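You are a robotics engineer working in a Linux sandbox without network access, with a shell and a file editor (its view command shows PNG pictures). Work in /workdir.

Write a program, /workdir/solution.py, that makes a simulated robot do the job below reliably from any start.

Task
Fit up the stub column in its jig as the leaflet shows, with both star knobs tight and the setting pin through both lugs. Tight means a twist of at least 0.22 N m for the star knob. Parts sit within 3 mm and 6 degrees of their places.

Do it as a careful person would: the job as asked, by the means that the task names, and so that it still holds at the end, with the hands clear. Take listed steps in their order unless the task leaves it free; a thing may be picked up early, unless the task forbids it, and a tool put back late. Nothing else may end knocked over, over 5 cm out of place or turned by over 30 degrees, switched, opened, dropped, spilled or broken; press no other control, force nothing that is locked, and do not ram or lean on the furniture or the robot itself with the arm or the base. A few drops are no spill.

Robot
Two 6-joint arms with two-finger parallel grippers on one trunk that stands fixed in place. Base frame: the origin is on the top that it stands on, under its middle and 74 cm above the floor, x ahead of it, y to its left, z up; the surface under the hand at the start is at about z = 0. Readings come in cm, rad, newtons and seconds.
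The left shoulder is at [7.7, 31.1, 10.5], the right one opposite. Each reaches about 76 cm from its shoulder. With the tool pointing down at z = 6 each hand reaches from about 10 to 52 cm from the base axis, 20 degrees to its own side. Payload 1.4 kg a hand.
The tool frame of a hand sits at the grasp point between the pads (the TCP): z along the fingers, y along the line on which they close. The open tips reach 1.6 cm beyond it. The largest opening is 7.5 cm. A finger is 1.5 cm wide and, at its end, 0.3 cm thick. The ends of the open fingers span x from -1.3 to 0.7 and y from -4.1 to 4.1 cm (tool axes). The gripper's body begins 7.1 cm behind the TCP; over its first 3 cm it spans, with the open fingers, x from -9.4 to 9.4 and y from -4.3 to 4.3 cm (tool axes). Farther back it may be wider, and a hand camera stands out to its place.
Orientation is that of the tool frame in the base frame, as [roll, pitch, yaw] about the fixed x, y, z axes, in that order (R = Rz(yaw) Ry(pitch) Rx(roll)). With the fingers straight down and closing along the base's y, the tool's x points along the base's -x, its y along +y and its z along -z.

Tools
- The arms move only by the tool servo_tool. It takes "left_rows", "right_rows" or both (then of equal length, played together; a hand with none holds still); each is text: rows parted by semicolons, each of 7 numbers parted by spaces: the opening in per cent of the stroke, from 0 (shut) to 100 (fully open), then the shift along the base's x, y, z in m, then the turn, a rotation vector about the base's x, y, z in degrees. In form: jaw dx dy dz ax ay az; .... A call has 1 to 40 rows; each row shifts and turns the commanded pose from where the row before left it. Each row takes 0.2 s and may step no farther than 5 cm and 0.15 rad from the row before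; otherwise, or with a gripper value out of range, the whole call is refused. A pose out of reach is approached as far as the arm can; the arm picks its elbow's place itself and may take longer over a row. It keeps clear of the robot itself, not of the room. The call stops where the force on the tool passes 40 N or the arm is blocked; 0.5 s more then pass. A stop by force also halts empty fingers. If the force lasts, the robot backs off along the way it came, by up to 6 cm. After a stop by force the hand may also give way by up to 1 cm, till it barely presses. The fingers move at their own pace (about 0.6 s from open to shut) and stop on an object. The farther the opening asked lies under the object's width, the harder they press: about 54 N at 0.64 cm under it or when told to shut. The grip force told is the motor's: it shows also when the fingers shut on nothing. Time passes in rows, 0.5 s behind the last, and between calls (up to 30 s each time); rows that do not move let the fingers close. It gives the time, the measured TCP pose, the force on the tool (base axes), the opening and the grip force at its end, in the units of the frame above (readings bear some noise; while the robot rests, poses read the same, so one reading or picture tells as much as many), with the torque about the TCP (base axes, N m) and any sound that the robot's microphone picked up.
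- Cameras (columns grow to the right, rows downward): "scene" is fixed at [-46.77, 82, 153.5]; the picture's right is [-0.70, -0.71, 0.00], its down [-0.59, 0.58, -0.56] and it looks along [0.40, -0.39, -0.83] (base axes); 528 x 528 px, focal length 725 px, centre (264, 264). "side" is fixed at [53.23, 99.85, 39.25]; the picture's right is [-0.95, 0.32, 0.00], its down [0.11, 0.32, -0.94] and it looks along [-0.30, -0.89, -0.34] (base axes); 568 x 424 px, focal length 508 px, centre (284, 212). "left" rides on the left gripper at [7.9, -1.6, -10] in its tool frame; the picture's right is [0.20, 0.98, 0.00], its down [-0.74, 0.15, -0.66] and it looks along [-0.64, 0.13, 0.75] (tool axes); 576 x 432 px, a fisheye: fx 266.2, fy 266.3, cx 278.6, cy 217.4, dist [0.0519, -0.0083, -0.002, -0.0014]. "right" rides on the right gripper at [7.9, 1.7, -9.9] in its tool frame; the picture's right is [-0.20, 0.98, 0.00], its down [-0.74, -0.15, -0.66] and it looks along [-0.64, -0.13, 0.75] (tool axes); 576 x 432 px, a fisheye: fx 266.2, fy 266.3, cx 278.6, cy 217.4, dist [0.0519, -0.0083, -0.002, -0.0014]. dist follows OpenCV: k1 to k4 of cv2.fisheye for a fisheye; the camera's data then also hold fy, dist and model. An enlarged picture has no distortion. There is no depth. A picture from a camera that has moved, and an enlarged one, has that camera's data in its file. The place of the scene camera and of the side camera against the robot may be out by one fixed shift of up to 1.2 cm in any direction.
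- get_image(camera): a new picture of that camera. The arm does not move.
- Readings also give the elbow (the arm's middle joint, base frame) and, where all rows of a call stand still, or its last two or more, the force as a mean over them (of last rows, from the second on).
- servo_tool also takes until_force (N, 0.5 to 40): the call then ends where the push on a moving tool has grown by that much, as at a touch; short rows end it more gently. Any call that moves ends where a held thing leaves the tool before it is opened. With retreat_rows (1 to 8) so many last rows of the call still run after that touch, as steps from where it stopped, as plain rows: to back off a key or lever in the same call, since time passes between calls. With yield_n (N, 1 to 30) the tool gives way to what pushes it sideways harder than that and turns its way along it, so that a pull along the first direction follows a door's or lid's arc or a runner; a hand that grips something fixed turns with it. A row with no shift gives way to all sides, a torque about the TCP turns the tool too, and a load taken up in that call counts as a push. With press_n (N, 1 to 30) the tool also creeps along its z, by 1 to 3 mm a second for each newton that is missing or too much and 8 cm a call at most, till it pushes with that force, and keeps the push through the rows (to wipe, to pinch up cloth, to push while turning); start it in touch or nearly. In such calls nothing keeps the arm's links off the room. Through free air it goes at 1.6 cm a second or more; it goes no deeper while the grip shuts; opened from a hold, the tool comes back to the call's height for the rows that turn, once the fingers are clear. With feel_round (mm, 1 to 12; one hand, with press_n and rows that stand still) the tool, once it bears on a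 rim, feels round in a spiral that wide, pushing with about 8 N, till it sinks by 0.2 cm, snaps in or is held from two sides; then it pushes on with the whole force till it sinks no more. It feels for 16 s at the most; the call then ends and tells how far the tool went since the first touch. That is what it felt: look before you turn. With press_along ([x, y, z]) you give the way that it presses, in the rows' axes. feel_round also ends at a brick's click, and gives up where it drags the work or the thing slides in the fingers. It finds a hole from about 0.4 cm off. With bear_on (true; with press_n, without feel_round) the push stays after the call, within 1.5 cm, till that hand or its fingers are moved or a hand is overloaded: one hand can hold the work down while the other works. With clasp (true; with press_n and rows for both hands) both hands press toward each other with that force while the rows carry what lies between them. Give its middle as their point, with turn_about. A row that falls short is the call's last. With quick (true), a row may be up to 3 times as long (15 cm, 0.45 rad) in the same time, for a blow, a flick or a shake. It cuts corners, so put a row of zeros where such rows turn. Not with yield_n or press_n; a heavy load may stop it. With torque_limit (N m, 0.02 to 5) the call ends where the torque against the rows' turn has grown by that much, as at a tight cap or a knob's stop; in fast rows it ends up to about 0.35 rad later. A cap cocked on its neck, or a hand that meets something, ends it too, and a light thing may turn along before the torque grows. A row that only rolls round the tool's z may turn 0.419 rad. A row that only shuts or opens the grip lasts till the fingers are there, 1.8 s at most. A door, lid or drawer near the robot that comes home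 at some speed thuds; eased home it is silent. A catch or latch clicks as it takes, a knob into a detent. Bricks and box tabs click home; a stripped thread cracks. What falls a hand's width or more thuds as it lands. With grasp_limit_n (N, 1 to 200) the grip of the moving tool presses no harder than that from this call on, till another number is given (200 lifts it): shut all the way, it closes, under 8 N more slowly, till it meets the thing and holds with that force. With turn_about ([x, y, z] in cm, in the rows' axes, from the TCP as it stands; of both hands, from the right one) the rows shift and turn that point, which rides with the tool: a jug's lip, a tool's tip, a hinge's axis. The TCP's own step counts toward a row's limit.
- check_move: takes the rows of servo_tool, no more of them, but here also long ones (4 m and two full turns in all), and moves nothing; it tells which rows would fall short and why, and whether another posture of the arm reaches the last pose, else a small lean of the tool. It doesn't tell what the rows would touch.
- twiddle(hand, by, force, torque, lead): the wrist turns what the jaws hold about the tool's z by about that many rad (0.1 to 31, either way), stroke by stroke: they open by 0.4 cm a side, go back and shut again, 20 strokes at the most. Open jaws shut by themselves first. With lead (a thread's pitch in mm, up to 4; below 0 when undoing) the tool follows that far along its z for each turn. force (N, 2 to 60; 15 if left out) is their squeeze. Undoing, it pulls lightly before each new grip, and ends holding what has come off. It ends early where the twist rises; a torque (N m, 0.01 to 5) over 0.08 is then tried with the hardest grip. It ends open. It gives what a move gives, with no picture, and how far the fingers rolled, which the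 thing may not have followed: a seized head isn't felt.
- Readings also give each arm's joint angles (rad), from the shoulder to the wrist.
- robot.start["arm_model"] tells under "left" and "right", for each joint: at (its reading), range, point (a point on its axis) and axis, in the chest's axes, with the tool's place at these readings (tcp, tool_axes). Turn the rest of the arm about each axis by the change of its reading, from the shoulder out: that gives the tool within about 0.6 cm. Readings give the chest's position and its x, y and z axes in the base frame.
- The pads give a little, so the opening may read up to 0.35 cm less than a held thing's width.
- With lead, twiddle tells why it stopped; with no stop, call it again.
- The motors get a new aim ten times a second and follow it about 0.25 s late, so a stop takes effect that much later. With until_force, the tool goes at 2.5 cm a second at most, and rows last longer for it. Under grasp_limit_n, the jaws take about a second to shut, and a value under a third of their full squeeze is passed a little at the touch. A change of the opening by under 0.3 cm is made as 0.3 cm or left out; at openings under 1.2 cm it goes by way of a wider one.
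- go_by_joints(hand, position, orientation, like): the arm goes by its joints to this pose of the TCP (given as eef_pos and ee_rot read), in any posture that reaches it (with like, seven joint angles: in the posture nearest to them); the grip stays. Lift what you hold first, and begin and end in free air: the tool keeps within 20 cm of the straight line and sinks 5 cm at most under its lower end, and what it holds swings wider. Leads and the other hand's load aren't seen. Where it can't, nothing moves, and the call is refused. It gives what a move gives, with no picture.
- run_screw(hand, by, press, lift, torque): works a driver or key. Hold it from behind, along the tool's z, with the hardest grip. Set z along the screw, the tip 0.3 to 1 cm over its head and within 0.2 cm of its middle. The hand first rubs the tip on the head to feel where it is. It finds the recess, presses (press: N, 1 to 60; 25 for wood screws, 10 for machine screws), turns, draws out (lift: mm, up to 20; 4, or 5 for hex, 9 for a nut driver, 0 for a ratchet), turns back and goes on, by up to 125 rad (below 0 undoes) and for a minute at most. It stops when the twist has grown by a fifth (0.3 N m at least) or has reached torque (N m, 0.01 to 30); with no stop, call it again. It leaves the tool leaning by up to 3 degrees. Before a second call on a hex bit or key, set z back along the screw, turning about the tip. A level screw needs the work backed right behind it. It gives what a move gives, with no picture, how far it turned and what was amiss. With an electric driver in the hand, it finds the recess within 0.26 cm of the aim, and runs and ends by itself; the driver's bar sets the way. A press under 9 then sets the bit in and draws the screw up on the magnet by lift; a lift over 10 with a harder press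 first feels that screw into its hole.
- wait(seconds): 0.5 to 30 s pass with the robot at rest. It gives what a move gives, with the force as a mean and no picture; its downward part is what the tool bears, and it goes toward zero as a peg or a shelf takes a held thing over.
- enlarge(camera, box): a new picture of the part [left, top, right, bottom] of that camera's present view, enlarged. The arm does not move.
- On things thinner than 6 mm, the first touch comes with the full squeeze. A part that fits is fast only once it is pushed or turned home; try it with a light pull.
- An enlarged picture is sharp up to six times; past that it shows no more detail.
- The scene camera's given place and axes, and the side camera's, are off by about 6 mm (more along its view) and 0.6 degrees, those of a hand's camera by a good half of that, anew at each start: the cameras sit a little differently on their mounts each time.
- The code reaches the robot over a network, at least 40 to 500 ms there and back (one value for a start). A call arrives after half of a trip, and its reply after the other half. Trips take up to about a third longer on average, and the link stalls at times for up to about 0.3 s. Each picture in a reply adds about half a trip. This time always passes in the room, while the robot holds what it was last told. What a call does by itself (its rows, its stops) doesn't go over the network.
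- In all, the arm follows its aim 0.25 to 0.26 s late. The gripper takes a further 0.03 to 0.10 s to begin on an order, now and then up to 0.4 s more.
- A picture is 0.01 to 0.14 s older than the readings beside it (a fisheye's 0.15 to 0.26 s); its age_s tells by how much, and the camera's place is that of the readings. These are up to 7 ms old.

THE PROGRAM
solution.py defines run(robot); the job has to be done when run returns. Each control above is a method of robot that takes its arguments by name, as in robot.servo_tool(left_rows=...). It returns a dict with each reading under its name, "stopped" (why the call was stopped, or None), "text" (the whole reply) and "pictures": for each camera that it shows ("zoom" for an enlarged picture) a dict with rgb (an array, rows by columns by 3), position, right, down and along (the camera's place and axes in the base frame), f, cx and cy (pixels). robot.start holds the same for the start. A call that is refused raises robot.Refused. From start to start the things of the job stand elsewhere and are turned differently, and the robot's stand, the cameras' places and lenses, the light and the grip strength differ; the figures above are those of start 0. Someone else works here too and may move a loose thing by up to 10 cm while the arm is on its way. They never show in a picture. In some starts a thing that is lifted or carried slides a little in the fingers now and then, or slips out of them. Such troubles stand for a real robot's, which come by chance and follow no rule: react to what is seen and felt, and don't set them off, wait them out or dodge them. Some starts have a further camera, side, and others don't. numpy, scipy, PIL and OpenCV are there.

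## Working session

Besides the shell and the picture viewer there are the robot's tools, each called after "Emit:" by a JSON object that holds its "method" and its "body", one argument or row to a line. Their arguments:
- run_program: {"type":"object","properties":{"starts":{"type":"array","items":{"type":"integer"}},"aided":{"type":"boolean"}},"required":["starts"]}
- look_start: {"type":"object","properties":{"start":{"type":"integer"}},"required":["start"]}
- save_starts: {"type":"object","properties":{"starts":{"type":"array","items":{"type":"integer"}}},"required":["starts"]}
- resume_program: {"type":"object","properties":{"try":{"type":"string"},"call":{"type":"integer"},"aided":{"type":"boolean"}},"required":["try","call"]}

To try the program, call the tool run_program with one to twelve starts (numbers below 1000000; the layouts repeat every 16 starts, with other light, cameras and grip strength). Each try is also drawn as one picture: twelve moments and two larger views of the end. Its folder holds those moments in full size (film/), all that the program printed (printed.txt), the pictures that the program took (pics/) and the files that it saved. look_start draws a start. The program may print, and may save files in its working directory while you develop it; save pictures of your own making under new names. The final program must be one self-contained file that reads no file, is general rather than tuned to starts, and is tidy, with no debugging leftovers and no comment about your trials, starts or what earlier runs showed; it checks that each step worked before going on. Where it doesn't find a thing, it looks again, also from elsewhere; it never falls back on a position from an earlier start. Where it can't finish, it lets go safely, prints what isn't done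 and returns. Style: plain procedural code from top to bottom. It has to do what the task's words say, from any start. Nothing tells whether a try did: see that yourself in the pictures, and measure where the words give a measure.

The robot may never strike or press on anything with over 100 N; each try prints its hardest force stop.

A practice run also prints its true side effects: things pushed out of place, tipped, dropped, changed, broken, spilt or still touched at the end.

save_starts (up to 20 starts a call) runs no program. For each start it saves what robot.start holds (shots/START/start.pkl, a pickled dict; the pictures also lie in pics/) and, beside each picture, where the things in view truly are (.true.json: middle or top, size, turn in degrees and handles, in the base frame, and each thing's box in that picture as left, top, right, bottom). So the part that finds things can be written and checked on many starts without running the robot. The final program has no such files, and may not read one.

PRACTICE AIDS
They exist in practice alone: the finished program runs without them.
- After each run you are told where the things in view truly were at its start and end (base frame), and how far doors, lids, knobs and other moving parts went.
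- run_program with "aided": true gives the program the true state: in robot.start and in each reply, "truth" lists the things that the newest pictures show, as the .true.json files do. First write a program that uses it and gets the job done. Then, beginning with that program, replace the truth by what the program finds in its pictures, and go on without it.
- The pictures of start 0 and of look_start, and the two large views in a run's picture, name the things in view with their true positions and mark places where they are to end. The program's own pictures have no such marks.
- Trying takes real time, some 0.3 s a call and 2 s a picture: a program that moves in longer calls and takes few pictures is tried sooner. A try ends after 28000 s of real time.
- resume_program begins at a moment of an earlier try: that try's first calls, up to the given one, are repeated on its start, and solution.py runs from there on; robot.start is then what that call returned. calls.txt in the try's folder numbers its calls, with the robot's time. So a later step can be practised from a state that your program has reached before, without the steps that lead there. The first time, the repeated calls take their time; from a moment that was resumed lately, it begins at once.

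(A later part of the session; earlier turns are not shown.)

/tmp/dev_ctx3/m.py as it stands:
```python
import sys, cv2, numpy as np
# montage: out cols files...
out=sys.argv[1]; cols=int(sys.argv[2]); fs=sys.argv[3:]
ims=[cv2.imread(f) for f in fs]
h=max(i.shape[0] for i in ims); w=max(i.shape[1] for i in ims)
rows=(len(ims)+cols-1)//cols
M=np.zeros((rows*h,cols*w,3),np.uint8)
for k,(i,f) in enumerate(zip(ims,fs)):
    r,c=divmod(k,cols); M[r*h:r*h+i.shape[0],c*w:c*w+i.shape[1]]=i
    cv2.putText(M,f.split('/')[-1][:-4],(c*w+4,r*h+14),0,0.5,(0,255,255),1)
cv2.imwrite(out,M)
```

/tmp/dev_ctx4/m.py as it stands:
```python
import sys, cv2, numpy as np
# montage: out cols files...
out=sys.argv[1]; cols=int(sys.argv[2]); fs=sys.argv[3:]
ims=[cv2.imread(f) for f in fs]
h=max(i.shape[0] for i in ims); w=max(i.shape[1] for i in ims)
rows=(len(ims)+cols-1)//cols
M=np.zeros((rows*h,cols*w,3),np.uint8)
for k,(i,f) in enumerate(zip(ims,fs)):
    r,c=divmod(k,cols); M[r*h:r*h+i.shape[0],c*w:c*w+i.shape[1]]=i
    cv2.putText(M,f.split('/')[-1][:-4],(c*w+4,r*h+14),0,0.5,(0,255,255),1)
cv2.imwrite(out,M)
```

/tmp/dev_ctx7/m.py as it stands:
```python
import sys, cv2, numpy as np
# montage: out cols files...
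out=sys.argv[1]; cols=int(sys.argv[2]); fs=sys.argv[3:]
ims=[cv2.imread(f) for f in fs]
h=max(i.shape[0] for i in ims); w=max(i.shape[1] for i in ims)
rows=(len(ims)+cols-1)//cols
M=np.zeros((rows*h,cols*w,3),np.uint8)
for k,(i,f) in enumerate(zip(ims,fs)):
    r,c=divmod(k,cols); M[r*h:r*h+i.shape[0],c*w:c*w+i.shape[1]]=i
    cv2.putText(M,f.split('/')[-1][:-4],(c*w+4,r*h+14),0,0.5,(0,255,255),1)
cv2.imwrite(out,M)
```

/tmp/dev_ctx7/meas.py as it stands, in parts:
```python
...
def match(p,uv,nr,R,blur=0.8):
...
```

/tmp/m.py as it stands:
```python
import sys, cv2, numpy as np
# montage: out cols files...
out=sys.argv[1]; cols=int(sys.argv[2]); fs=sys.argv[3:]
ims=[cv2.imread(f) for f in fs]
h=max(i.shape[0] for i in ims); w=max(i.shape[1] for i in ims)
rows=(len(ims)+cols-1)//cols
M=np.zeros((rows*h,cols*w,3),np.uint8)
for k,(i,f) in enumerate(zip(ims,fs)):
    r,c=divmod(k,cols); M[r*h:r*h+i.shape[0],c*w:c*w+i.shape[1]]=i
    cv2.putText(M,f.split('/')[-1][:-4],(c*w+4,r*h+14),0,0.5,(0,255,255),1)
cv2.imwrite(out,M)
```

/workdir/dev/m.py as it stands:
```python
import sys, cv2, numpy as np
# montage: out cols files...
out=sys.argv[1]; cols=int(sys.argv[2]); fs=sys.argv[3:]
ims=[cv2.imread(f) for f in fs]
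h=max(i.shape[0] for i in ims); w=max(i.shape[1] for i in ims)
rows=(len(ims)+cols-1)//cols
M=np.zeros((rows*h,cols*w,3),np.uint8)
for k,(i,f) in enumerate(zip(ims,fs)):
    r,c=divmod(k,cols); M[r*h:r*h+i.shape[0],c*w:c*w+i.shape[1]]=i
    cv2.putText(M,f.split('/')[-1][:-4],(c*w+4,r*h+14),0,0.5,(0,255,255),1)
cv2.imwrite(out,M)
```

Emit:
{"method": "run_program", "body": {
  "starts": [312,318]
}}

```text
start 312: the program ran to its end; ended at 3195 s after 1700 calls; force stops 0; side effects: none; picture: runs/040_start312/film.png
truly, at the start (base frame, cm): sole plate middle [33.1, 40.3, 2.3], turned -93.0 degrees; slotted head plate middle [46.1, 39.6, 2.3], turned -93.0 degrees; square post middle [13.9, 47.8, 5.3], turned -38.0 degrees; stiffener gusset middle [25.3, -6.2, 4.7], turned 165.0 degrees; stiffener gusset middle [24.0, -11.0, 4.7], turned 165.0 degrees; stiffener gusset middle [22.7, -15.8, 4.7], turned 165.0 degrees; stiffener gusset middle [21.4, -20.7, 4.7], turned 165.0 degrees; fork lug middle [33.4, -8.3, 3.9], turned 165.0 degrees; fork lug middle [32.1, -13.2, 3.9], turned 165.0 degrees; setting pin middle [30.1, -20.9, 3.4], turned -105.0 degrees; clamp strap middle [22.8, 62.2, 0.5], turned -65.0 degrees; clamp strap middle [44.5, 55.7, 0.5], turned 30.0 degrees; star knob middle [47.3, 5.1, 1.2], turned -92.0 degrees; star knob middle [55.1, -23.4, 1.2], turned -156.0 degrees; plate rest middle [38.4, 40.0, 1.0], turned -93.0 degrees; gusset holder middle [27.4, -14.5, 1.6], turned -105.0 degrees
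truly, at the end (base frame, cm): sole plate middle [32.0, 15.0, 2.3], turned -180.0 degrees; slotted head plate middle [32.0, 15.1, 12.3], turned 90.0 degrees; square post middle [32.0, 15.0, 7.3], turned -90.0 degrees; stiffener gusset middle [36.5, 15.0, 5.3], turned 0.0 degrees; stiffener gusset middle [32.0, 19.5, 5.3], turned 91.0 degrees; stiffener gusset middle [27.6, 15.0, 5.3], turned -180.0 degrees; stiffener gusset middle [32.0, 10.6, 5.3], turned -91.0 degrees; fork lug middle [30.4, 15.1, 14.5], turned -90.0 degrees; fork lug middle [33.5, 15.1, 14.5], turned -90.0 degrees; setting pin middle [32.0, 15.1, 15.1], turned -91.0 degrees; clamp strap middle [27.5, 6.0, 3.1], turned 90.0 degrees; clamp strap middle [36.4, 24.0, 3.1], turned -90.0 degrees; star knob middle [27.5, 6.0, 4.8], turned 160.0 degrees; star knob middle [36.5, 24.0, 4.8], turned 100.0 degrees; plate rest middle [38.4, 40.0, 1.0], turned -93.0 degrees; gusset holder middle [27.4, -14.5, 1.6], turned -105.0 degrees
The column is fitted up, with both knobs tight and the pin through both lugs.

start 318: the program ran to its end; ended at 2682 s after 1464 calls; force stops 0; side effects: none; picture: runs/040_start318/film.png
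truly, at the start (base frame, cm): sole plate middle [23.6, 42.4, 2.3], turned -100.0 degrees; slotted head plate middle [36.4, 40.1, 2.3], turned -100.0 degrees; square post middle [54.7, 53.7, 5.3], turned -72.0 degrees; stiffener gusset middle [28.2, -10.6, 4.7], turned -167.0 degrees; stiffener gusset middle [29.3, -15.5, 4.7], turned -167.0 degrees; stiffener gusset middle [30.4, -20.4, 4.7], turned -167.0 degrees; stiffener gusset middle [31.5, -25.3, 4.7], turned -167.0 degrees; fork lug middle [36.5, -8.8, 3.9], turned -167.0 degrees; fork lug middle [37.5, -13.7, 3.9], turned -167.0 degrees; setting pin middle [39.3, -21.5, 3.4], turned -77.0 degrees; clamp strap middle [7.9, 51.7, 0.5], turned -23.0 degrees; clamp strap middle [33.2, 59.6, 0.5], turned 2.0 degrees; star knob middle [49.2, 11.0, 1.2], turned -117.0 degrees; star knob middle [57.2, -13.2, 1.2], turned 175.0 degrees; gusset holder middle [33.9, -17.0, 1.6], turned -77.0 degrees; plate rest middle [28.8, 41.5, 1.0], turned -100.0 degrees
truly, at the end (base frame, cm): sole plate middle [32.0, 15.0, 2.3], turned -180.0 degrees; slotted head plate middle [36.4, 40.1, 2.3], turned -100.0 degrees; square post middle [32.0, 14.9, 7.3], turned -90.0 degrees; stiffener gusset middle [16.0, -7.8, 3.3], turned -178.0 degrees; stiffener gusset middle [29.3, -15.5, 4.7], turned -167.0 degrees; stiffener gusset middle [30.4, -20.4, 4.7], turned -167.0 degrees; stiffener gusset middle [36.5, 15.0, 5.3], turned 0.0 degrees; fork lug middle [36.5, -8.8, 3.9], turned -167.0 degrees; fork lug middle [37.5, -13.7, 3.9], turned -167.0 degrees; setting pin middle [39.3, -21.5, 3.4], turned -77.0 degrees; clamp strap middle [36.4, 24.0, 3.1], turned 90.0 degrees; clamp strap middle [27.5, 6.1, 3.1], turned -90.0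 degrees; star knob middle [27.5, 6.0, 4.8], turned -139.0 degrees; star knob middle [36.5, 24.0, 4.8], turned 143.0 degrees; plate rest middle [28.8, 41.5, 1.0], turned -100.0 degrees; gusset holder middle [33.9, -17.0, 1.6], turned -77.0 degrees
Stopped, as no hand can take the gusset 1 from where it is to its place. Not done: gusset, head, lug, pin.
```

```bash
cd /workdir; tail -32 runs/040_start318/calls.txt | awk '{printf "%s ", $0} END{print ""}'; ls runs/040_start318/pics | tail -12; sed -n '/^def obstacles/,/^def route/p' dev/arm.py
```

```text
1433 2583.1 s servo_tool 1434 2584.6 s servo_tool 1435 2586.2 s servo_tool 1436 2588.6 s servo_tool 1437 2593.2 s servo_tool 1438 2594.9 s servo_tool 1439 2596.2 s wait 1440 2596.5 s get_image 1441 2599.7 s servo_tool 1442 2601.0 s wait 1443 2601.2 s get_image 1444 2601.8 s enlarge 1445 2608.6 s servo_tool 1446 2614.8 s servo_tool 1447 2616.1 s wait 1448 2616.3 s get_image 1449 2616.8 s enlarge 1450 2628.4 s servo_tool 1451 2629.7 s wait 1452 2630.0 s get_image 1453 2630.5 s enlarge 1454 2635.9 s servo_tool 1455 2637.2 s wait 1456 2637.5 s get_image 1457 2638.0 s enlarge 1458 2643.9 s servo_tool 1459 2646.0 s servo_tool 1460 2647.3 s wait 1461 2647.6 s get_image 1462 2648.1 s enlarge 1463 2673.2 s servo_tool 1464 2681.6 s servo_tool 
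983_right.json
983_right.png
984_zoom.json
984_zoom.png
988_right.json
988_right.png
989_zoom.json
989_zoom.png
994_right.json
994_right.png
995_zoom.json
995_zoom.png
def obstacles(cell, hand=None, without=()):
    """The blocks round an arm; if its hand is named, those of the other arm and its load are among them."""
    things = cell['things']
    blocks = STAND + cell['unseen'] + (arm_blocks(cell, other(hand), joints_now(cell, other(hand))) if hand else [])
    for name in things:
        if name not in (*without, *SIDE) and things[name]['parent'] not in ([hand] if hand else SIDE):
            M = placed(things, name)
            blocks = blocks + [(M @ frame, half) for frame, half in BLOCKS[kind_of(name)]]
    return blocks


def gaps_to(frame, half, points):
    """How far points are outside a block, given by its frame and its half sizes."""
    outside = np.abs((points - frame[:3, 3]) @ frame[:3, :3]) - half
    return np.linalg.norm(np.maximum(outside, 0), axis=-1) + np.minimum(outside.max(-1), 0)


def gaps_round(frames, balls, blocks):
    """The gaps, for each posture, from the arm's outer links and these balls on its tool to the bench and to each near block."""
    everything = np.concatenate([carried(frames[k], ARM_BALLS[k]) for k in (2, 3)] + [carried(frames[-1], balls)], 1)
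    centres, radii = everything[..., :3], everything[..., 3]
    near = [(frame, half) for frame, half in blocks if half.max() > 7 or gaps_to(frame, half, frames[-1][:, :3, 3]).min() < 25]
    return [(gaps - radii).min(1) for gaps in [centres[..., 2]] + [gaps_to(frame, half, centres) for frame, half in near]]


def clearance(cell, hand, q, balls, blocks):
    """The least gap, for each row of joint angles, from the arm to the bench and the blocks,
    and to the limits that the robot keeps, by its readings, round its own body."""
    true, read = links(cell[hand], np.atleast_2d(q)), links(DRAWN[hand], np.atleast_2d(q) - cell[hand]['offsets'])
    limbs = np.concatenate([carried(read[k], ARM_BALLS[k]) for k in (1, 2)], 1)
    own = carried(read[-1], balls[(balls[:, 3] > 0) & (balls[:, 3] < 3)])[:, :, None] - limbs[:, None] * (1, 1, 1, -1)
    own = (np.linalg.norm(own[..., :3], axis=3) - own[..., 3]).min((1, 2), initial=9) + 1.2
    return np.min(gaps_round(true, balls, blocks) + [gaps + cell[hand]['daring'] for gaps in [own] + gaps_round(read, balls, SHUNNED)[1:]], 0)


def leeway(arm, q):
    """How far the nearest joint, or its reading, is from its limit."""
    if q is None:
        return -1.0
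    both = np.array([q, q - arm['offsets']])
    return np.minimum(both - LOWEST, HIGHEST - both).min() + arm['daring'] / 25


def load_balls(cell, hand):
    balls = [hand_balls(hand, cell['now'][hand + '_grip_width'])]
    for name, thing in cell['things'].items():
        if thing['parent'] == hand:
            balls.append(thing_balls(kind_of(name), thing['at']))
    return np.vstack(balls)


def between(a, b, step=0.04):
    return np.linspace(a, b, int(np.abs(b - a).max() / step) + 2)


def route(cell, hand, goal):
```

```bash
cd /workdir; ls runs/040_start318/pics | sort -n | tail -14 | grep png; python dev/m.py /tmp/a.png 3 $(ls runs/040_start318/pics/*.png | sort -t/ -k4 -n | tail -6)
```

```text
1520_zoom.png
1523_left.png
1524_zoom.png
1527_left.png
1528_zoom.png
1532_left.png
1533_zoom.png
```

View /tmp/a.png

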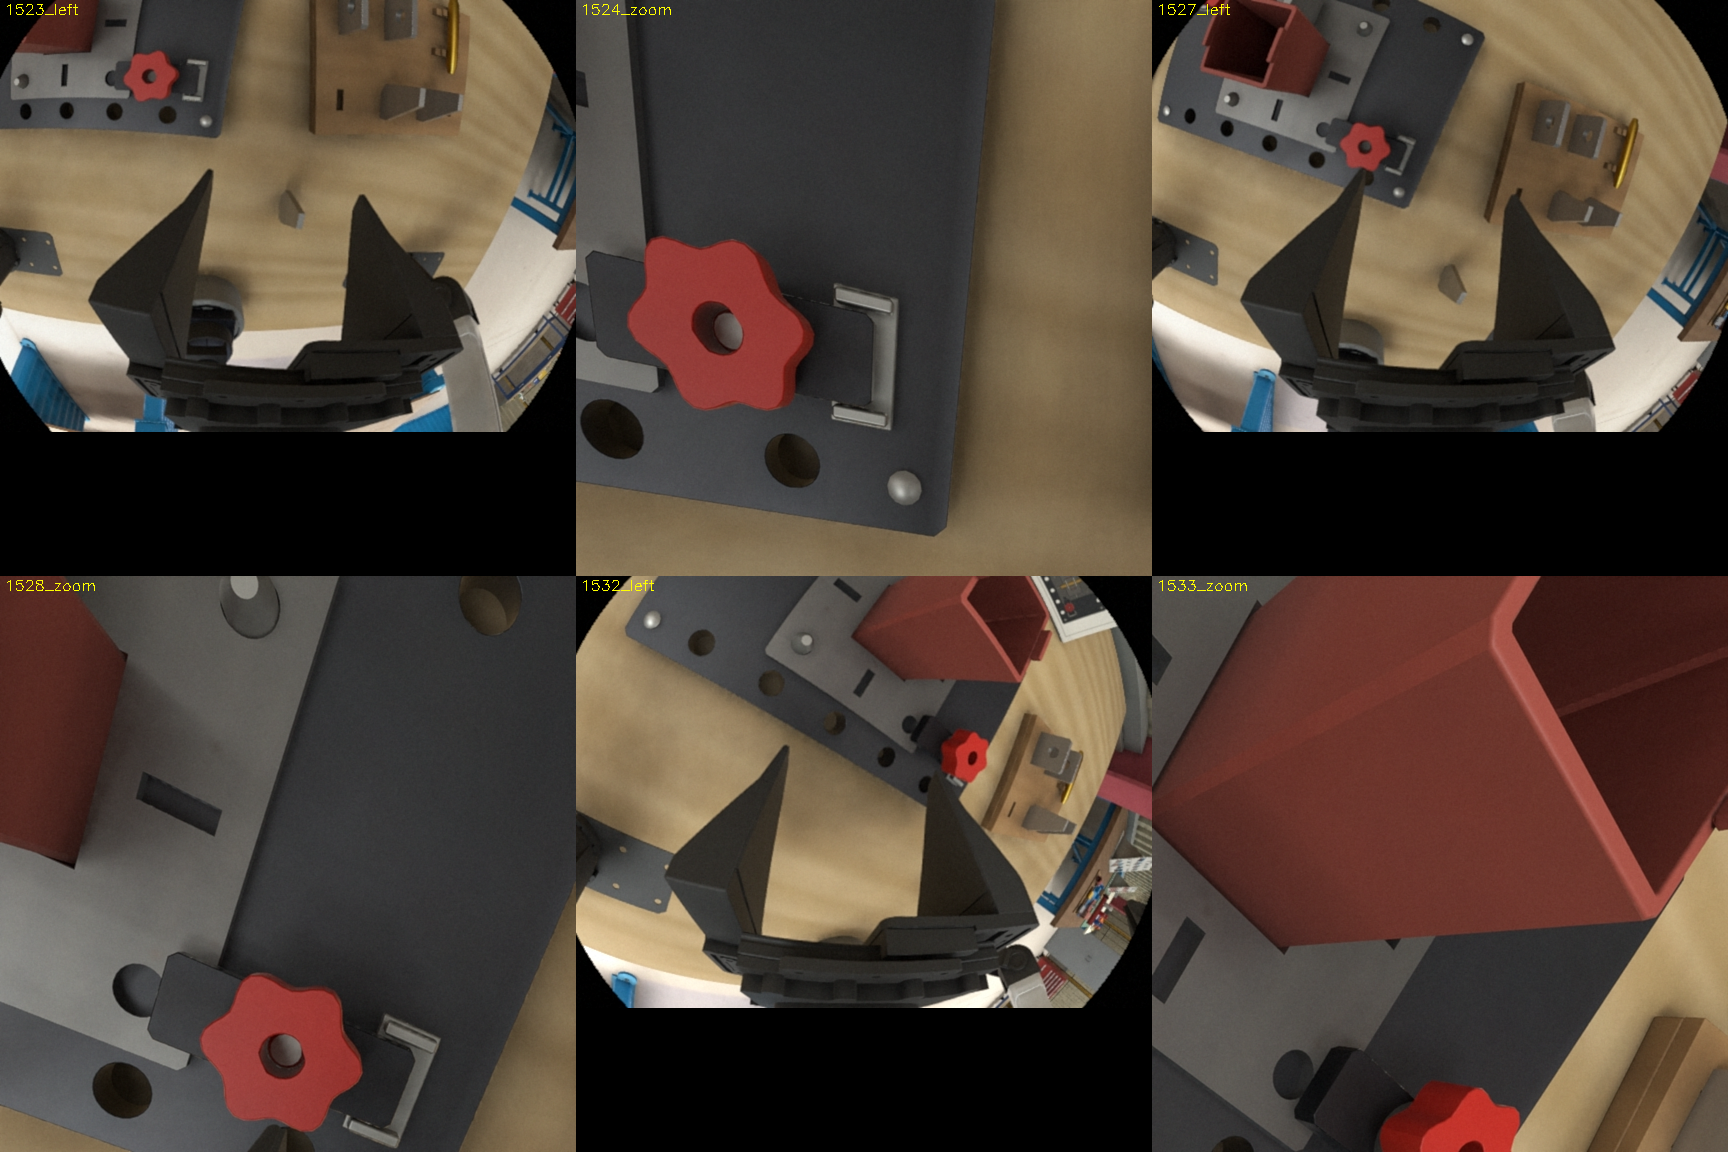

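```bash
cd /workdir; ls runs/040_start318/pics | sort -n | grep png | tail -84 | sed 's/.png//' | tr '\n' ' '; sed -n 1,30p dev/m.py
```

```text
1255_left 1256_zoom 1260_left 1261_zoom 1264_left 1265_zoom 1271_left 1272_zoom 1276_left 1277_zoom 1280_left 1281_zoom 1288_left 1289_zoom 1293_left 1294_zoom 1297_left 1298_zoom 1303_left 1304_zoom 1308_left 1309_zoom 1312_left 1313_zoom 1319_left 1320_zoom 1324_left 1325_zoom 1334_left 1336_left 1337_zoom 1346_left 1347_zoom 1352_left 1353_zoom 1357_left 1358_zoom 1361_left 1362_zoom 1367_left 1368_zoom 1375_left 1376_zoom 1380_left 1381_zoom 1384_left 1385_zoom 1394_left 1395_zoom 1401_left 1402_zoom 1406_left 1407_zoom 1410_left 1411_zoom 1418_left 1419_zoom 1427_left 1428_zoom 1436_left 1437_zoom 1442_left 1443_zoom 1447_left 1448_zoom 1451_left 1452_zoom 1461_left 1462_zoom 1465_left 1466_zoom 1470_left 1471_zoom 1511_left 1514_left 1515_zoom 1519_left 1520_zoom 1523_left 1524_zoom 1527_left 1528_zoom 1532_left 1533_zoom import sys, cv2, numpy as np
# montage: out cols files...
out=sys.argv[1]; cols=int(sys.argv[2]); fs=sys.argv[3:]
ims=[cv2.imread(f) for f in fs]
h=max(i.shape[0] for i in ims); w=max(i.shape[1] for i in ims)
rows=(len(ims)+cols-1)//cols
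M=np.zeros((rows*h,cols*w,3),np.uint8)
for k,(i,f) in enumerate(zip(ims,fs)):
    r,c=divmod(k,cols); M[r*h:r*h+i.shape[0],c*w:c*w+i.shape[1]]=i
    cv2.putText(M,f.split('/')[-1][:-4],(c*w+4,r*h+14),0,0.5,(0,255,255),1)
cv2.imwrite(out,M)
```

```bash
cd /workdir/runs/040_start318/pics; python /workdir/dev/m.py /tmp/a.png 4 1255_left.png 1256_zoom.png 1277_zoom.png 1337_zoom.png 1353_zoom.png 1419_zoom.png 1443_zoom.png 1471_zoom.png; python -c "
import cv2;i=cv2.imread('/tmp/a.png');cv2.imwrite('/tmp/a.png',(255*(cv2.resize(i,None,fx=.65,fy=.65,interpolation=cv2.INTER_AREA)/255.)**.75).astype('uint8'))"
```

```text
(no output)
```

View /tmp/a.png

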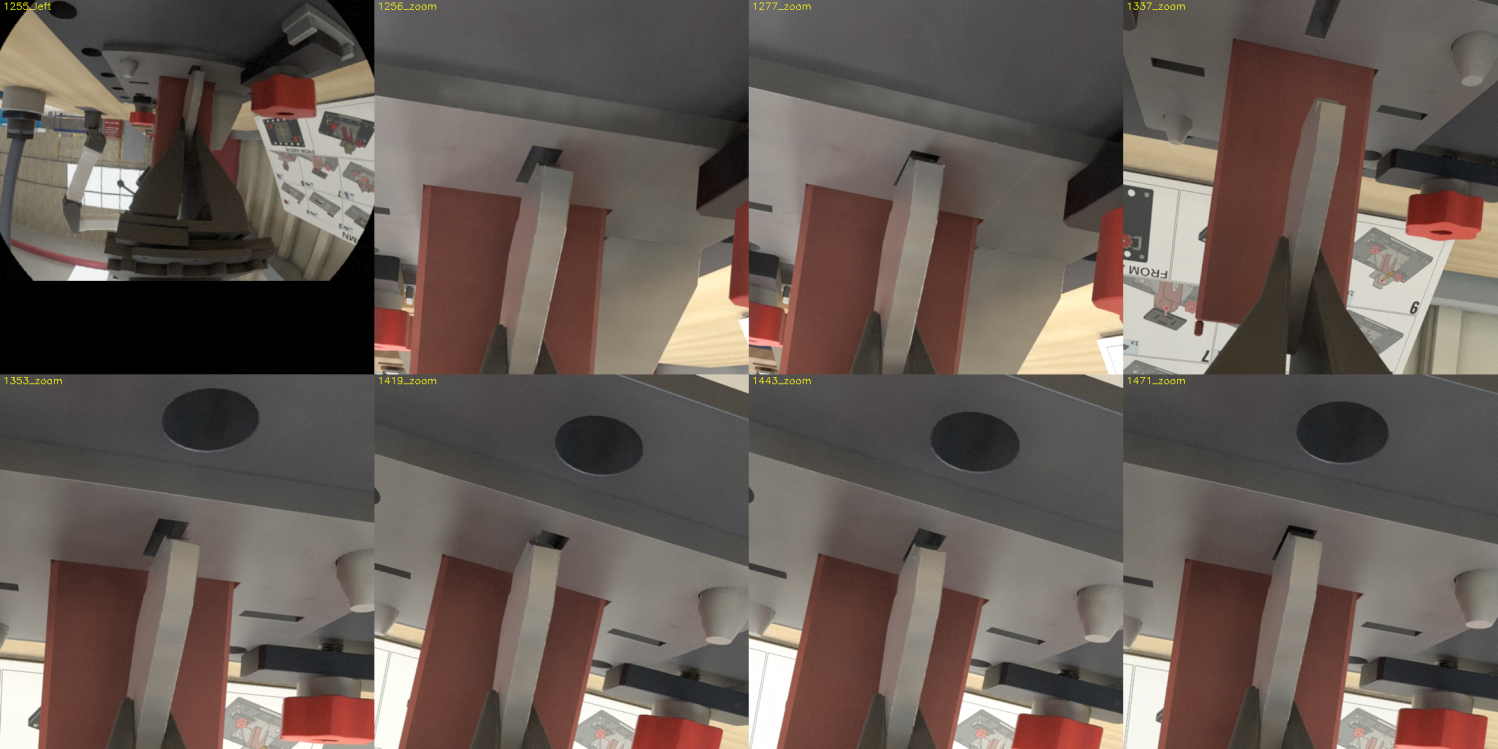

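```bash
cd /workdir; awk '/PICK gusset 1 left lean 45/{c=1} c' runs/039_start254/log.txt | grep -v "^  miss\|slide\|^AGAIN" | cut -c1-140 | sed -n 1,75p
```

```text
PICK gusset 1 left lean 45 cost 3.54 t 1518.5
look 153 gusset 1 holr=0.80/266 gus1=0.78/277 hand [ 0.04 -0.   -0.11  0.79  0.02  0.05]
   moved gusset 1 [-0.    0.01 -0.    0.    0.1  -0.21]
look 154 gusset 1 holr=0.82/290 gus1=0.76/306 hand [ 0.    0.   -0.    0.1  -0.11  0.  ]
   moved gusset 1 [ 0.    0.    0.   -0.14  0.01 -0.13]
look 155 gusset 1 holr=0.78/268 gus1=0.79/328 hand [-0.01 -0.    0.07 -0.1   0.21 -0.02]
   moved gusset 1 [ 0.01 -0.01  0.    0.09 -0.1   0.12]
  shut 0.54
look 156 gusset 1 holr=0.78/277 gus1=0.73/212 hand [-0.01 -0.01  0.01  0.1  -0.09 -0.01]
   moved gusset 1 [ 0.01  0.02  0.01 -0.37 -0.11 -0.31]
  gripped [ 0.03 -0.01  0.11 -0.27  0.13  0.27]
look 157 gusset 1 gus1=0.75/195 hand [0. 0. 0. 0. 0. 0.]
   moved gusset 1 [-0.02 -0.    0.02 -0.03 -0.17 -0.17]
look 158 sole jigg=0.89/139 sole=0.76/161 gus1=0.79/71 hand [ 0.02  0.   -0.05  0.63 -0.71  0.12]
   moved sole [-0.01 -0.01 -0.    0.07  0.11  0.1 ]
   moved gusset 1 [ 0.04  0.04 -0.07  0.18  0.05  0.1 ]
look 159 gusset 1 gus1=0.79/213 hand [0. 0. 0. 0. 0. 0.]
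   moved gusset 1 [ 0.02 -0.01 -0.03 -0.21 -0.01  0.08]
== checkpoint carried gusset 1 call 939 time 1582.8
look 160 sole jigg=0.77/188 sole=0.80/407 gus1=0.82/208 hand [ 0.07  0.02 -0.04  0.13  0.04  0.18]
   moved sole [-0.01 -0.    0.   -0.02 -0.04 -0.06]
   moved gusset 1 [-0.04  0.    0.01  0.26  0.71  0.03]
  lined 0.11 0.97 [-0.01 -0.08  0.78 -3.49  3.57  0.69]
look 161 sole jigg=0.78/188 sole=0.81/407 gus1=0.81/206 hand [-0.01  0.01  0.    0.02 -0.03  0.03]
   moved sole [ 0.    0.01 -0.    0.01 -0.01  0.04]
   moved gusset 1 [-0.   -0.    0.   -0.01  0.03  0.01]
  lined 0.08 0.42 [-0.01 -0.09  0.83 -3.64  2.85  0.27]
  seat 0 [ 0.02  0.08  0.61 -0.58  0.9   0.44] [-1.5, 3.5, 3.4]
look 162 sole jigg=0.79/195 sole=0.79/390 gus1=0.84/203 hand [-0.   -0.01  0.01  0.01  0.02  0.08]
   moved sole [0.01 0.   0.   0.04 0.01 0.06]
   moved gusset 1 [-0.03  0.    0.    0.07  0.36 -0.01]
  seat seen [-0.03  0.07  0.62 -0.4   1.19  0.79]
look 163 gusset 1 gus1=0.81/200 hand [0. 0. 0. 0. 0. 0.]
   moved gusset 1 [-0.   -0.01 -0.05 -0.16 -0.89 -0.13]
look 164 sole jigg=0.75/175 sole=0.81/395 gus1=0.80/196 hand [ 0.   -0.04 -0.05  0.06 -0.08 -0.19]
   moved sole [-0.   -0.   -0.   -0.01 -0.   -0.04]
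   moved gusset 1 [0.03 0.01 0.05 0.11 0.62 0.18]
  lined 0.06 0.69 [-0.02  0.12  0.85  4.1   3.68 -0.19]
  seat 1 [-0.04 -0.06  0.57  0.66  2.13  0.58] [1.2, 6.1, 4.7]
look 165 sole jigg=0.79/184 sole=0.81/402 gus1=0.84/202 hand [-0.03  0.04  0.03 -0.13  0.09  0.14]
   moved sole [-0.   -0.    0.   -0.03 -0.02 -0.01]
   moved gusset 1 [-0.01  0.01  0.02  0.1  -0.01 -0.02]
  seat seen [-0.01 -0.04  0.61  0.28  2.13  0.9 ]
look 166 gusset 1 gus1=0.79/201 hand [0. 0. 0. 0. 0. 0.]
   moved gusset 1 [ 0.02 -0.01 -0.04 -0.18 -0.85 -0.1 ]
look 167 sole jigg=0.78/191 sole=0.80/417 gus1=0.83/210 hand [ 0.05  0.    0.02  0.04 -0.02 -0.07]
   moved sole [ 0.   -0.    0.   -0.01 -0.01  0.02]
   moved gusset 1 [-0.01  0.    0.03  0.1   0.78  0.09]
  lined 0.06 0.77 [-0.02 -0.13  0.87 -4.27  3.67  0.38]
  seat 2 [-0.01  0.05  0.62 -0.56  1.87  0.99] [-1.0, 3.6, 3.7]
look 168 sole jigg=0.78/202 sole=0.80/400 gus1=0.83/206 hand [-0.03  0.02 -0.02 -0.02 -0.01  0.04]
   moved sole [-0.01 -0.   -0.    0.   -0.03  0.03]
   moved gusset 1 [-0.01  0.    0.02  0.04 -0.07 -0.03]
  seat seen [-0.01  0.05  0.62 -0.53  2.03  1.4 ]
look 169 gusset 1 gus1=0.78/214 hand [0. 0. 0. 0. 0. 0.]
   moved gusset 1 [ 0.04 -0.   -0.02 -0.25 -0.51 -0.08]
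look 170 sole jigg=0.75/175 sole=0.81/394 gus1=0.82/198 hand [ 0.05  0.01 -0.02  0.09 -0.   -0.16]
   moved sole [ 0.01 -0.   -0.    0.02  0.03 -0.04]
   moved gusset 1 [-0.04 -0.    0.    0.19  0.72  0.14]
  lined 0.07 0.87 [-0.03  0.1   0.82  4.32  3.73  0.25]
  seat 3 [-0.   -0.1   0.6   0.31  1.43  0.46] [-2.5, 3.9, 2.2]
look 171 sole jigg=0.78/179 sole=0.80/402 gus1=0.84/201 hand [-0.04  0.01  0.02  0.    0.08  0.17]
   moved sole [ 0.   -0.    0.    0.01 -0.02  0.03]
   moved gusset 1 [-0.01  0.    0.01  0.05  0.02 -0.06]
  seat seen [-0.02 -0.05  0.62  0.12  1.55  0.83]
look 172 gusset 1 gus1=0.78/213 hand [0. 0. 0. 0. 0. 0.]
   moved gusset 1 [ 0.05 -0.   -0.01 -0.24 -0.74 -0.07]
look 173 sole jigg=0.79/175 sole=0.80/416 gus1=0.82/208 hand [ 0.06  0.02 -0.02  0.07 -0.13  0.05]
   moved sole [-0.01  0.    0.   -0.01  0.03 -0.05]
   moved gusset 1 [-0.04 -0.    0.01  0.19  0.74  0.1 ]
  lined 0.17 0.59 [-0.04 -0.25  0.87 -4.25  3.53  0.13]
look 174 sole jigg=0.79/187 sole=0.80/413 gus1=0.81/209 hand [ 0.04 -0.02  0.05 -0.05 -0.09  0.11]
   moved sole [-0.   -0.01  0.    0.03 -0.01  0.14]
   moved gusset 1 [ 0.01 -0.    0.   -0.04 -0.17  0.01]
  lined 0.06 0.32 [-0.04 -0.13  0.85 -4.18  2.75  0.21]
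```

```bash
cd /workdir; python - <<'EOF'
import cv2,glob,numpy as np
fs=sorted(glob.glob('runs/039_start254/snaps/*.jpg'))
ims=[cv2.imread(fs[n-1])[:,-576:] for n in (161,162)]
print(ims[0].shape)
im=np.hstack([cv2.resize(i[130:430,170:430],None,fx=2.8,fy=2.8,interpolation=cv2.INTER_CUBIC) for i in ims])
cv2.imwrite('/tmp/a.png',(255*(im/255.)**.7).astype('uint8'))
EOF
sed -n '/^def snap/,/^#DEV}/p' dev/*.py | head -40; grep -n "gusset" dev/parts.py
```

```text
(576, 576, 3)
def snap(scene, views, label):
    from track import outline
    ims=[]
    for pic,cam in views:
        im=pic['rgb'][:,:,::-1].copy(); s=outline(scene,pic,cam,4)
        cols=[(0,255,0),(0,255,255),(255,0,255),(255,255,0),(0,128,255)]; names=list(scene)
        for o,(u,v) in zip(s['owner'],s['pixels']): im[int(v),int(u)]=cols[names.index(o)%5]
        ims.append(np.pad(im,((0,576-im.shape[0]),(0,0),(0,0))))
    SNAPS[0]+=1; os.makedirs('snaps',exist_ok=True)
    cv2.imwrite(f'snaps/{SNAPS[0]:03d}.jpg',np.hstack(ims),[1,92]); return SNAPS[0]
from devtools import checkpoint
def keep(d,label):
    os.makedirs('snaps',exist_ok=True); pickle.dump(d,open(f'snaps/{label}{SNAPS[0]+1:03d}.pkl','wb'))
#DEV}
71:    'gusset': tabbed([(1.8, 0), (1.8, 1.15), (-0.3, 6), (-1.9, 6), (-1.9, 0.6), (-1.3, 0)], 1.9),
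100:    'gusset': [block(-0.05, 0, 3.7, 0.6, -0.6, 2.5), block(-0.35, 0, 3.1, 0.6, 2.5, 4.2), block(-0.7, 0, 2.4, 0.6, 4.2, 6)],
```

View /tmp/a.png

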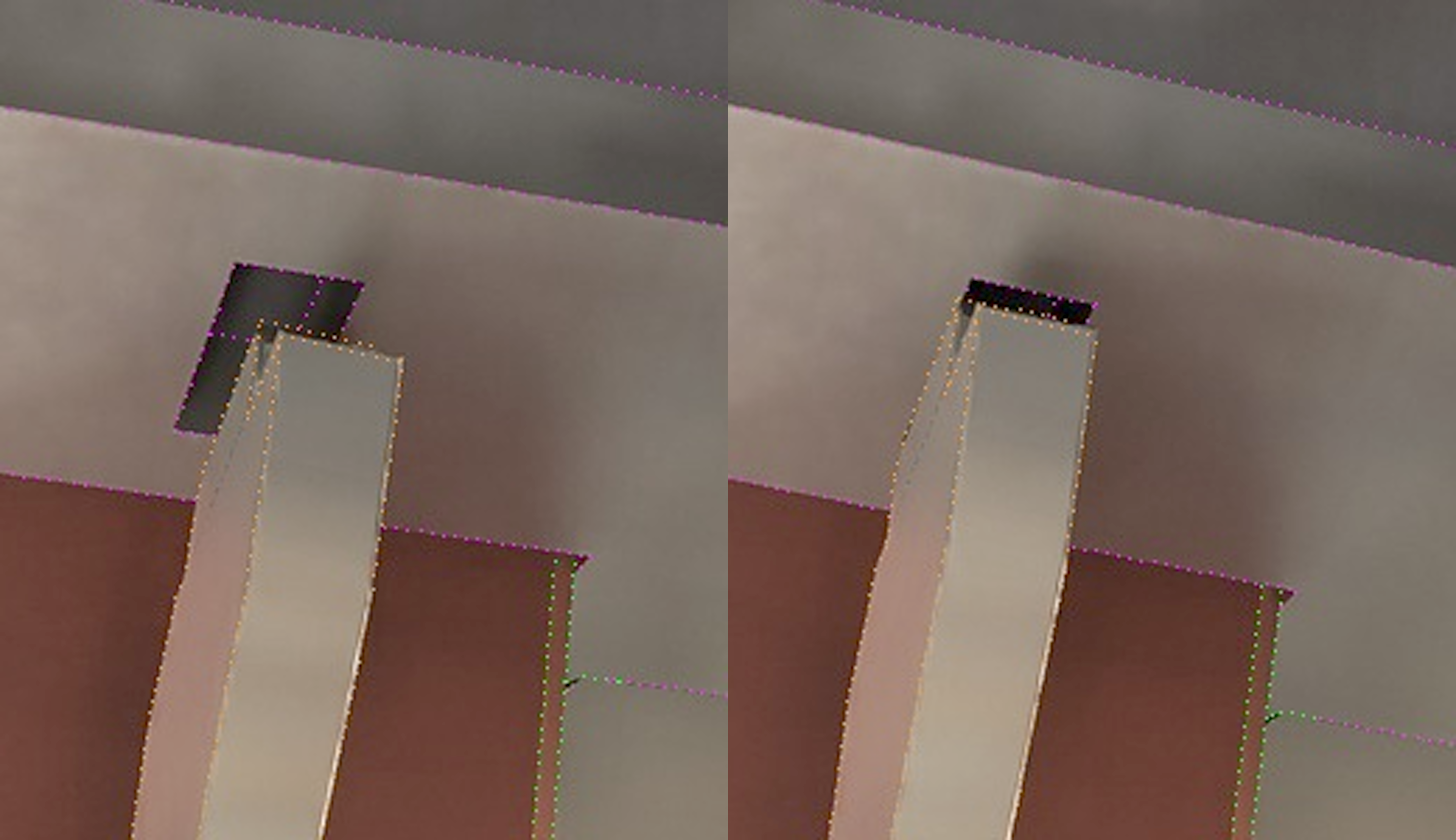

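```bash
cd /workdir; cat > /tmp/st.py <<'EOF'
import glob,re,sys,numpy as np,collections
np.set_printoptions(precision=2,suppress=True,linewidth=200)
ok=collections.defaultdict(list); bad=collections.defaultdict(list); att=collections.defaultdict(list)
for f in sorted(sum((glob.glob(f'/workdir/runs/{r}_*/log.txt') for r in sys.argv[1:]),[])):
    key=None
    for l in open(f):
        m=re.match(r'PICK (\w+).* (left|right) lean (-?\d+)',l)
        if m: key=(m[1], ('A' if int(m[3])>=38 else 'B') if m[1]=='gusset' else '')
        if l.startswith('MEET'): key=(key[0],'M')
        m=re.match(r'  seat (\d)',l)
        if m: a=int(m[1])
        if l.startswith('  seat seen'):
            v=np.array(l.split('[')[1].split(']')[0].split(),float)
            good=v[2]<0.22
            (ok if good else bad)[key].append(v)
            if good: att[key].append(a)
for k in sorted(ok):
    v=np.array(ok[k]); print(k,len(v),'attempts',np.bincount(att[k]),'mean',v.mean(0),'sd',v.std(0),'x range',np.percentile(v[:,0],[0,10,90,100]))
    if bad[k]: v=np.array(bad[k]); print('    failed',len(v),'mean',v.mean(0),'sd',v.std(0))
EOF
python /tmp/st.py 033 036 038 039
```

```text
('gusset', 'A') 58 attempts [51  5  1  1] mean [-0.01  0.    0.06 -0.32  0.5   0.13] sd [0.04 0.03 0.03 0.56 0.42 0.3 ] x range [-0.1  -0.06  0.03  0.09]
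    failed 35 mean [-0.04  0.28  0.77  0.03  1.57  0.15] sd [0.26 0.46 0.44 0.81 0.83 0.81]
('gusset', 'B') 29 attempts [27  2] mean [ 0.02  0.   -0.01 -0.55  0.11 -0.03] sd [0.05 0.02 0.06 0.39 0.35 0.21] x range [-0.06 -0.04  0.08  0.11]
    failed 2 mean [ 0.01  0.04  0.53 -0.76 -0.03  0.  ] sd [0.11 0.24 0.02 0.81 0.8  0.1 ]
('gusset', 'M') 5 attempts [4 0 1] mean [ 0.   -0.    0.   -0.38  0.45 -0.13] sd [0.06 0.04 0.08 0.4  0.55 0.26] x range [-0.09 -0.06  0.07  0.09]
    failed 2 mean [ 0.23 -0.02  0.47 -0.67 -1.25  0.17] sd [0.01 0.28 0.01 0.29 0.32 0.15]
('head', '') 20 attempts [16  3  1] mean [ 0.02  0.02  0.04 -0.04 -0.01 -0.06] sd [0.07 0.03 0.04 0.39 0.46 0.42] x range [-0.1  -0.07  0.1   0.1 ]
    failed 5 mean [ 0.11  0.11  0.62  0.96 -0.8  -0.11] sd [0.22 0.17 0.09 1.21 1.21 0.18]
('lug', '') 35 attempts [27  8] mean [ 0.03  0.02  0.04 -0.39 -0.21  0.1 ] sd [0.04 0.03 0.03 0.71 0.56 0.47] x range [-0.1  -0.02  0.09  0.1 ]
    failed 9 mean [ 0.45 -0.16  0.58 -1.3  -1.79  0.13] sd [0.11 0.15 0.03 0.49 0.21 0.52]
('lug', 'M') 4 attempts [3 1] mean [ 0.   -0.01  0.04 -0.27 -0.44  0.16] sd [0.04 0.02 0.02 0.62 0.87 0.15] x range [-0.05 -0.04  0.05  0.06]
    failed 1 mean [ 0.63 -0.07  0.56 -1.39 -1.2   0.21] sd [0. 0. 0. 0. 0. 0.]
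('post', '') 22 attempts [19  3] mean [ 0.02  0.01  0.   -0.1   0.32  0.08] sd [0.02 0.03 0.03 0.35 0.33 0.23] x range [-0.03 -0.02  0.04  0.05]
    failed 43 mean [ 0.05  0.27  0.64  0.36 -0.76  0.57] sd [0.2  0.37 0.17 1.64 0.8  0.77]
('post', 'M') 1 attempts [0 0 0 0 1] mean [ 0.63 -0.03  0.14  0.1   0.85  0.12] sd [0. 0. 0. 0. 0. 0.] x range [0.63 0.63 0.63 0.63]
    failed 4 mean [ 0.08 -0.18  0.49 -0.89 -0.06  0.67] sd [0.2  0.06 0.21 0.31 0.44 0.61]
('sole', '') 27 attempts [27] mean [-0.01 -0.01  0.06  0.11 -0.3   0.  ] sd [0.02 0.02 0.05 0.21 0.21 0.12] x range [-0.04 -0.04  0.02  0.03]
    failed 25 mean [-0.   -0.    0.29  0.01 -0.6  -0.01] sd [0.02 0.02 0.04 0.19 0.28 0.13]
('strap', '') 55 attempts [51  3  0  1] mean [ 0.01 -0.01  0.02  0.08 -0.1  -0.07] sd [0.06 0.05 0.06 0.48 0.46 0.36] x range [-0.09 -0.07  0.1   0.16]
    failed 6 mean [ 0.11 -0.3   2.09 -2.25 -0.09 -0.14] sd [0.23 0.19 0.03 0.49 1.58 0.2 ]
```

```bash
cd /workdir; sed -n '/^def tool_read/,/^def obstacles/p;/^def route/,$p' dev/arm.py | sed -n '1,400p' | grep -v "^$" | head -230
```

```text
def route(cell, hand, goal):
    """Joint angles to pass through, so that the arm and its load stay clear on the way to the goal.
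    Random paths grow from both ends till two can be joined; the berth is lessened where none can."""
    start, balls, blocks = joints_now(cell, hand), load_balls(cell, hand), obstacles(cell, hand)
    ends, rng = np.array([start, goal]), np.random.default_rng(len(cell['failures']))
    places, gaps = links(cell[hand], ends)[-1][:, :3, 3], clearance(cell, hand, ends, balls, blocks)
    def free(a, b):
        for step in (0.2, 0.03):
            q = between(a, b, step)
            away = np.linalg.norm(links(cell[hand], q)[-1][:, None, :3, 3] - places, axis=2)
            if (clearance(cell, hand, q, balls, blocks) < np.minimum(berth, (gaps - 0.15 + 0.06 * berth * away).min(1))).any():
                return False
        return True
    def length(path):
        return np.linalg.norm(np.diff(path, axis=0), axis=1).sum()
    for berth in (2.5, 1.6, 1.0):
        if free(start, goal):
            return [start, goal]
        trees, found = ([[start]], [[goal]]), []
        for count in range(500):
            side = count % 2
            path = trees[side][int(len(trees[side]) * rng.random() ** 2)]
            step = rng.normal(size=6) * (0.3, 0.25, 0.3, 0.3, 0.3, 0.4) + rng.random() * np.array([0, -0.6, 0, 0.1, 0, 0])
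            q = np.clip(path[-1] + rng.uniform(0.1, 0.7 + count / 500) * step, LOWEST + 0.15, HIGHEST - 0.15)
            if q[2] > 0.4 and free(path[-1], q):
                trees[side].append(path + [q])
                joins = sorted((path + [q] + rest[::-1] for rest in trees[1 - side]), key=length)
                found += [join[::1 - 2 * side] for join in joins[:3] if free(q, join[len(path) + 1])]
            if len(found) > 5 or found and count > 150:
                break
        if found:
            path = min(found, key=length)
            for k in range(len(path) - 2, 0, -1):
                if free(path[k - 1], path[k + 1]):
                    del path[k]
            return path
    raise Trouble(f'the {hand} arm has no clear way')
# ---------------------------------------------------------------- moving
def step_between(a, b):
    """The shift, and the turn about the TCP, from one pose to another, in the base's axes."""
    return np.r_[b[:3, 3] - a[:3, 3], Rotation.from_matrix(b[:3, :3] @ a[:3, :3].T).as_rotvec()]
def servo(cell, hand, steps, **options):
    jaw = 100 * cell[hand]['jaw'] / STROKE
    rows = [' '.join(f'{v:.5f}' for v in (jaw, *step[:3] / 100, *np.degrees(step[3:]))) for step in np.array(steps, float)]
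    for first in range(0, len(rows), 40):
        try:
            cell['now'] = cell['robot'].servo_tool(**{hand + '_rows': ';'.join(rows[first:first + 40])}, **options)
        except cell['robot'].Refused as refusal:
            note('REFUSED', refusal)
            return str(refusal)
        if cell['now']['stopped']:
            note('STOP', hand, cell['now']['stopped'], cell['now'][hand + '_wrist_force'], cell['now'][hand + '_eef_pos'])
            break
    cell['things'][hand]['at'] = tool_now(cell, hand)
    return cell['now']['stopped']
def eased(count):
    """From 0 to 1 in so many gentle steps, and one more to come to rest."""
    t = np.r_[np.linspace(0, 1, count + 1), 1]
    return t * t * (3 - 2 * t)
def travel(cell, hand, goal):
    """Goes through free air to these joint angles."""
    if leeway(cell[hand], goal) < -0.01:
        raise Trouble(f'the {hand} arm falls short')
    cell[hand]['drift'] = np.eye(4)
    path = np.array(route(cell, hand, goal)) - cell[hand]['offsets']
    # The arm sags more as it stretches, so each leg is short and begins from a new reading.
    legs = [np.linspace(a, b, int(np.abs(b - a)[1:3].max() / 0.5) + 2)[1:] for a, b in zip(path, path[1:])]
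    for stop in np.vstack(legs):
        start = joints_read(cell, hand)
        tools = links(DRAWN[hand], np.linspace(start, stop, 21))[-1]
        pace = np.abs([step_between(a, b) for a, b in zip(tools, tools[1:])])
        count = int(30 * max(np.linalg.norm(pace[:, :3], axis=1).max() / 3.5, np.linalg.norm(pace[:, 3:], axis=1).max() / 0.13)) + 3
        tools = links(DRAWN[hand], start + eased(count)[:, None] * (stop - start))[-1]
        if servo(cell, hand, [step_between(a, b) for a, b in zip(tools, tools[1:])]):
            raise Trouble(f'the {hand} arm was stopped on its way')
    reach = np.linalg.norm(tool_now(cell, hand)[:2, 3] - DRAWN[hand]['foot'][:2])
    cell[hand]['drift'] = shift(z=-0.015 * max(reach - 30, 0))
def come_to_rest(cell, hand):
    for _ in range(8):
        before = cell['now'][hand + '_eef_pos']
        cell['now'] = cell['robot'].wait(seconds=0.5)
        if np.linalg.norm(np.subtract(cell['now'][hand + '_eef_pos'], before)) < 0.04:
            break
        note('   swings', np.subtract(cell['now'][hand + '_eef_pos'], before))
    cell['things'][hand]['at'] = tool_now(cell, hand)
def step_to(cell, hand, tool):
    """The step of the readings that takes the true tool to this pose."""
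    step = step_between(tool_now(cell, hand), tool)
    read, true = jacobian(DRAWN[hand], joints_read(cell, hand)), jacobian(cell[hand], joints_now(cell, hand))
    weights = np.array([1, 1, 1, 20, 20, 20])
    A = true * weights[:, None]
    return step + (read - true) @ np.linalg.solve(A.T @ A + 0.5 * np.eye(6), A.T @ (step * weights))
def glide(cell, hand, tool, speed=1.0, **options):
    """Goes straight to a pose close by, by so many cm a row."""
    step = step_to(cell, hand, tool)
    count = int(1.5 * max(np.linalg.norm(step[:3]) / speed, np.linalg.norm(step[3:]) / 0.06)) + 1
    return servo(cell, hand, np.diff(eased(count))[:, None] * step, **options)
def sweep(cell, hand, tools, **options):
    """Moves the tool as from each of these poses to the next."""
    drift = cell[hand]['drift']
    q = [joints_for(cell[hand], pose(M[:3, 3] - drift[:3, 3], drift[:3, :3].T @ M[:3, :3])) for M in tools]
    if any(angles is None for angles in q):
        raise Trouble(f'the {hand} arm falls short')
    tools = links(DRAWN[hand], np.array(q) - cell[hand]['offsets'])[-1]
    return servo(cell, hand, [step_between(a, b) for a, b in zip(tools, tools[1:])] + [np.zeros(6)], **options)
def rise(cell, hand, height, rows=3):
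    return servo(cell, hand, np.outer(np.diff(eased(rows)), (0, 0, height, 0, 0, 0)))
def miss(cell, hand, tool, point=(0, 0, 0)):
    """How far, in cm and degrees, a point of the tool is from where this pose would put it."""
    step = step_between(tool_now(cell, hand) @ shift(*point), tool @ shift(*point))
    return np.linalg.norm(step[:3]), np.degrees(np.linalg.norm(step[3:]))
def held_up(cell, hand, start, sent, most):
    """Tells whether the tool has fallen so far short of the steps sent since a reading, and if so eases off."""
    lost = (sent - step_between(start, tool_read(cell['now'], hand)))[:3] @ unit(sent[:3] + 1e-9)
    if lost > most:
        note('   held up', lost, sent)
        servo(cell, hand, np.outer([-0.4, -0.3, 0], sent * min(lost / np.linalg.norm(sent[:3]), 1)))
    return lost > most
def settle(cell, hand, tool, within=0.1, point=(0, 0, 0), tries=6):
    """Goes to a pose close by and nudges the tool until it rests there in spite of the joints' friction."""
    far, turned = miss(cell, hand, tool)
    start, sent = tool_read(cell['now'], hand), step_to(cell, hand, tool)
    if far > 0.8 or turned > 4:
        if glide(cell, hand, tool, 0.8):
            raise Trouble(f'something is in the way of the {hand} hand')
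        if held_up(cell, hand, start, sent, 1 + 0.1 * far):
            return
    start, sent = tool_read(cell['now'], hand), np.zeros(6)
    for _ in range(tries):
        far, turned = miss(cell, hand, tool, point)
        step = step_to(cell, hand, tool)
        if far < within and turned < 0.2 + 6 * within or far > 5 or turned > 14:
            return
        sent += 0.9 * step
        if servo(cell, hand, np.outer([0.5, 0.4, 0, 0], step)) or held_up(cell, hand, start, sent, 0.75):
            return
def open_to(cell, hand, opening, **options):
    cell[hand]['jaw'] = float(np.clip(opening, 0, STROKE))
    servo(cell, hand, np.zeros((3, 6)), **options)
    return cell['now'][hand + '_grip_width']
```

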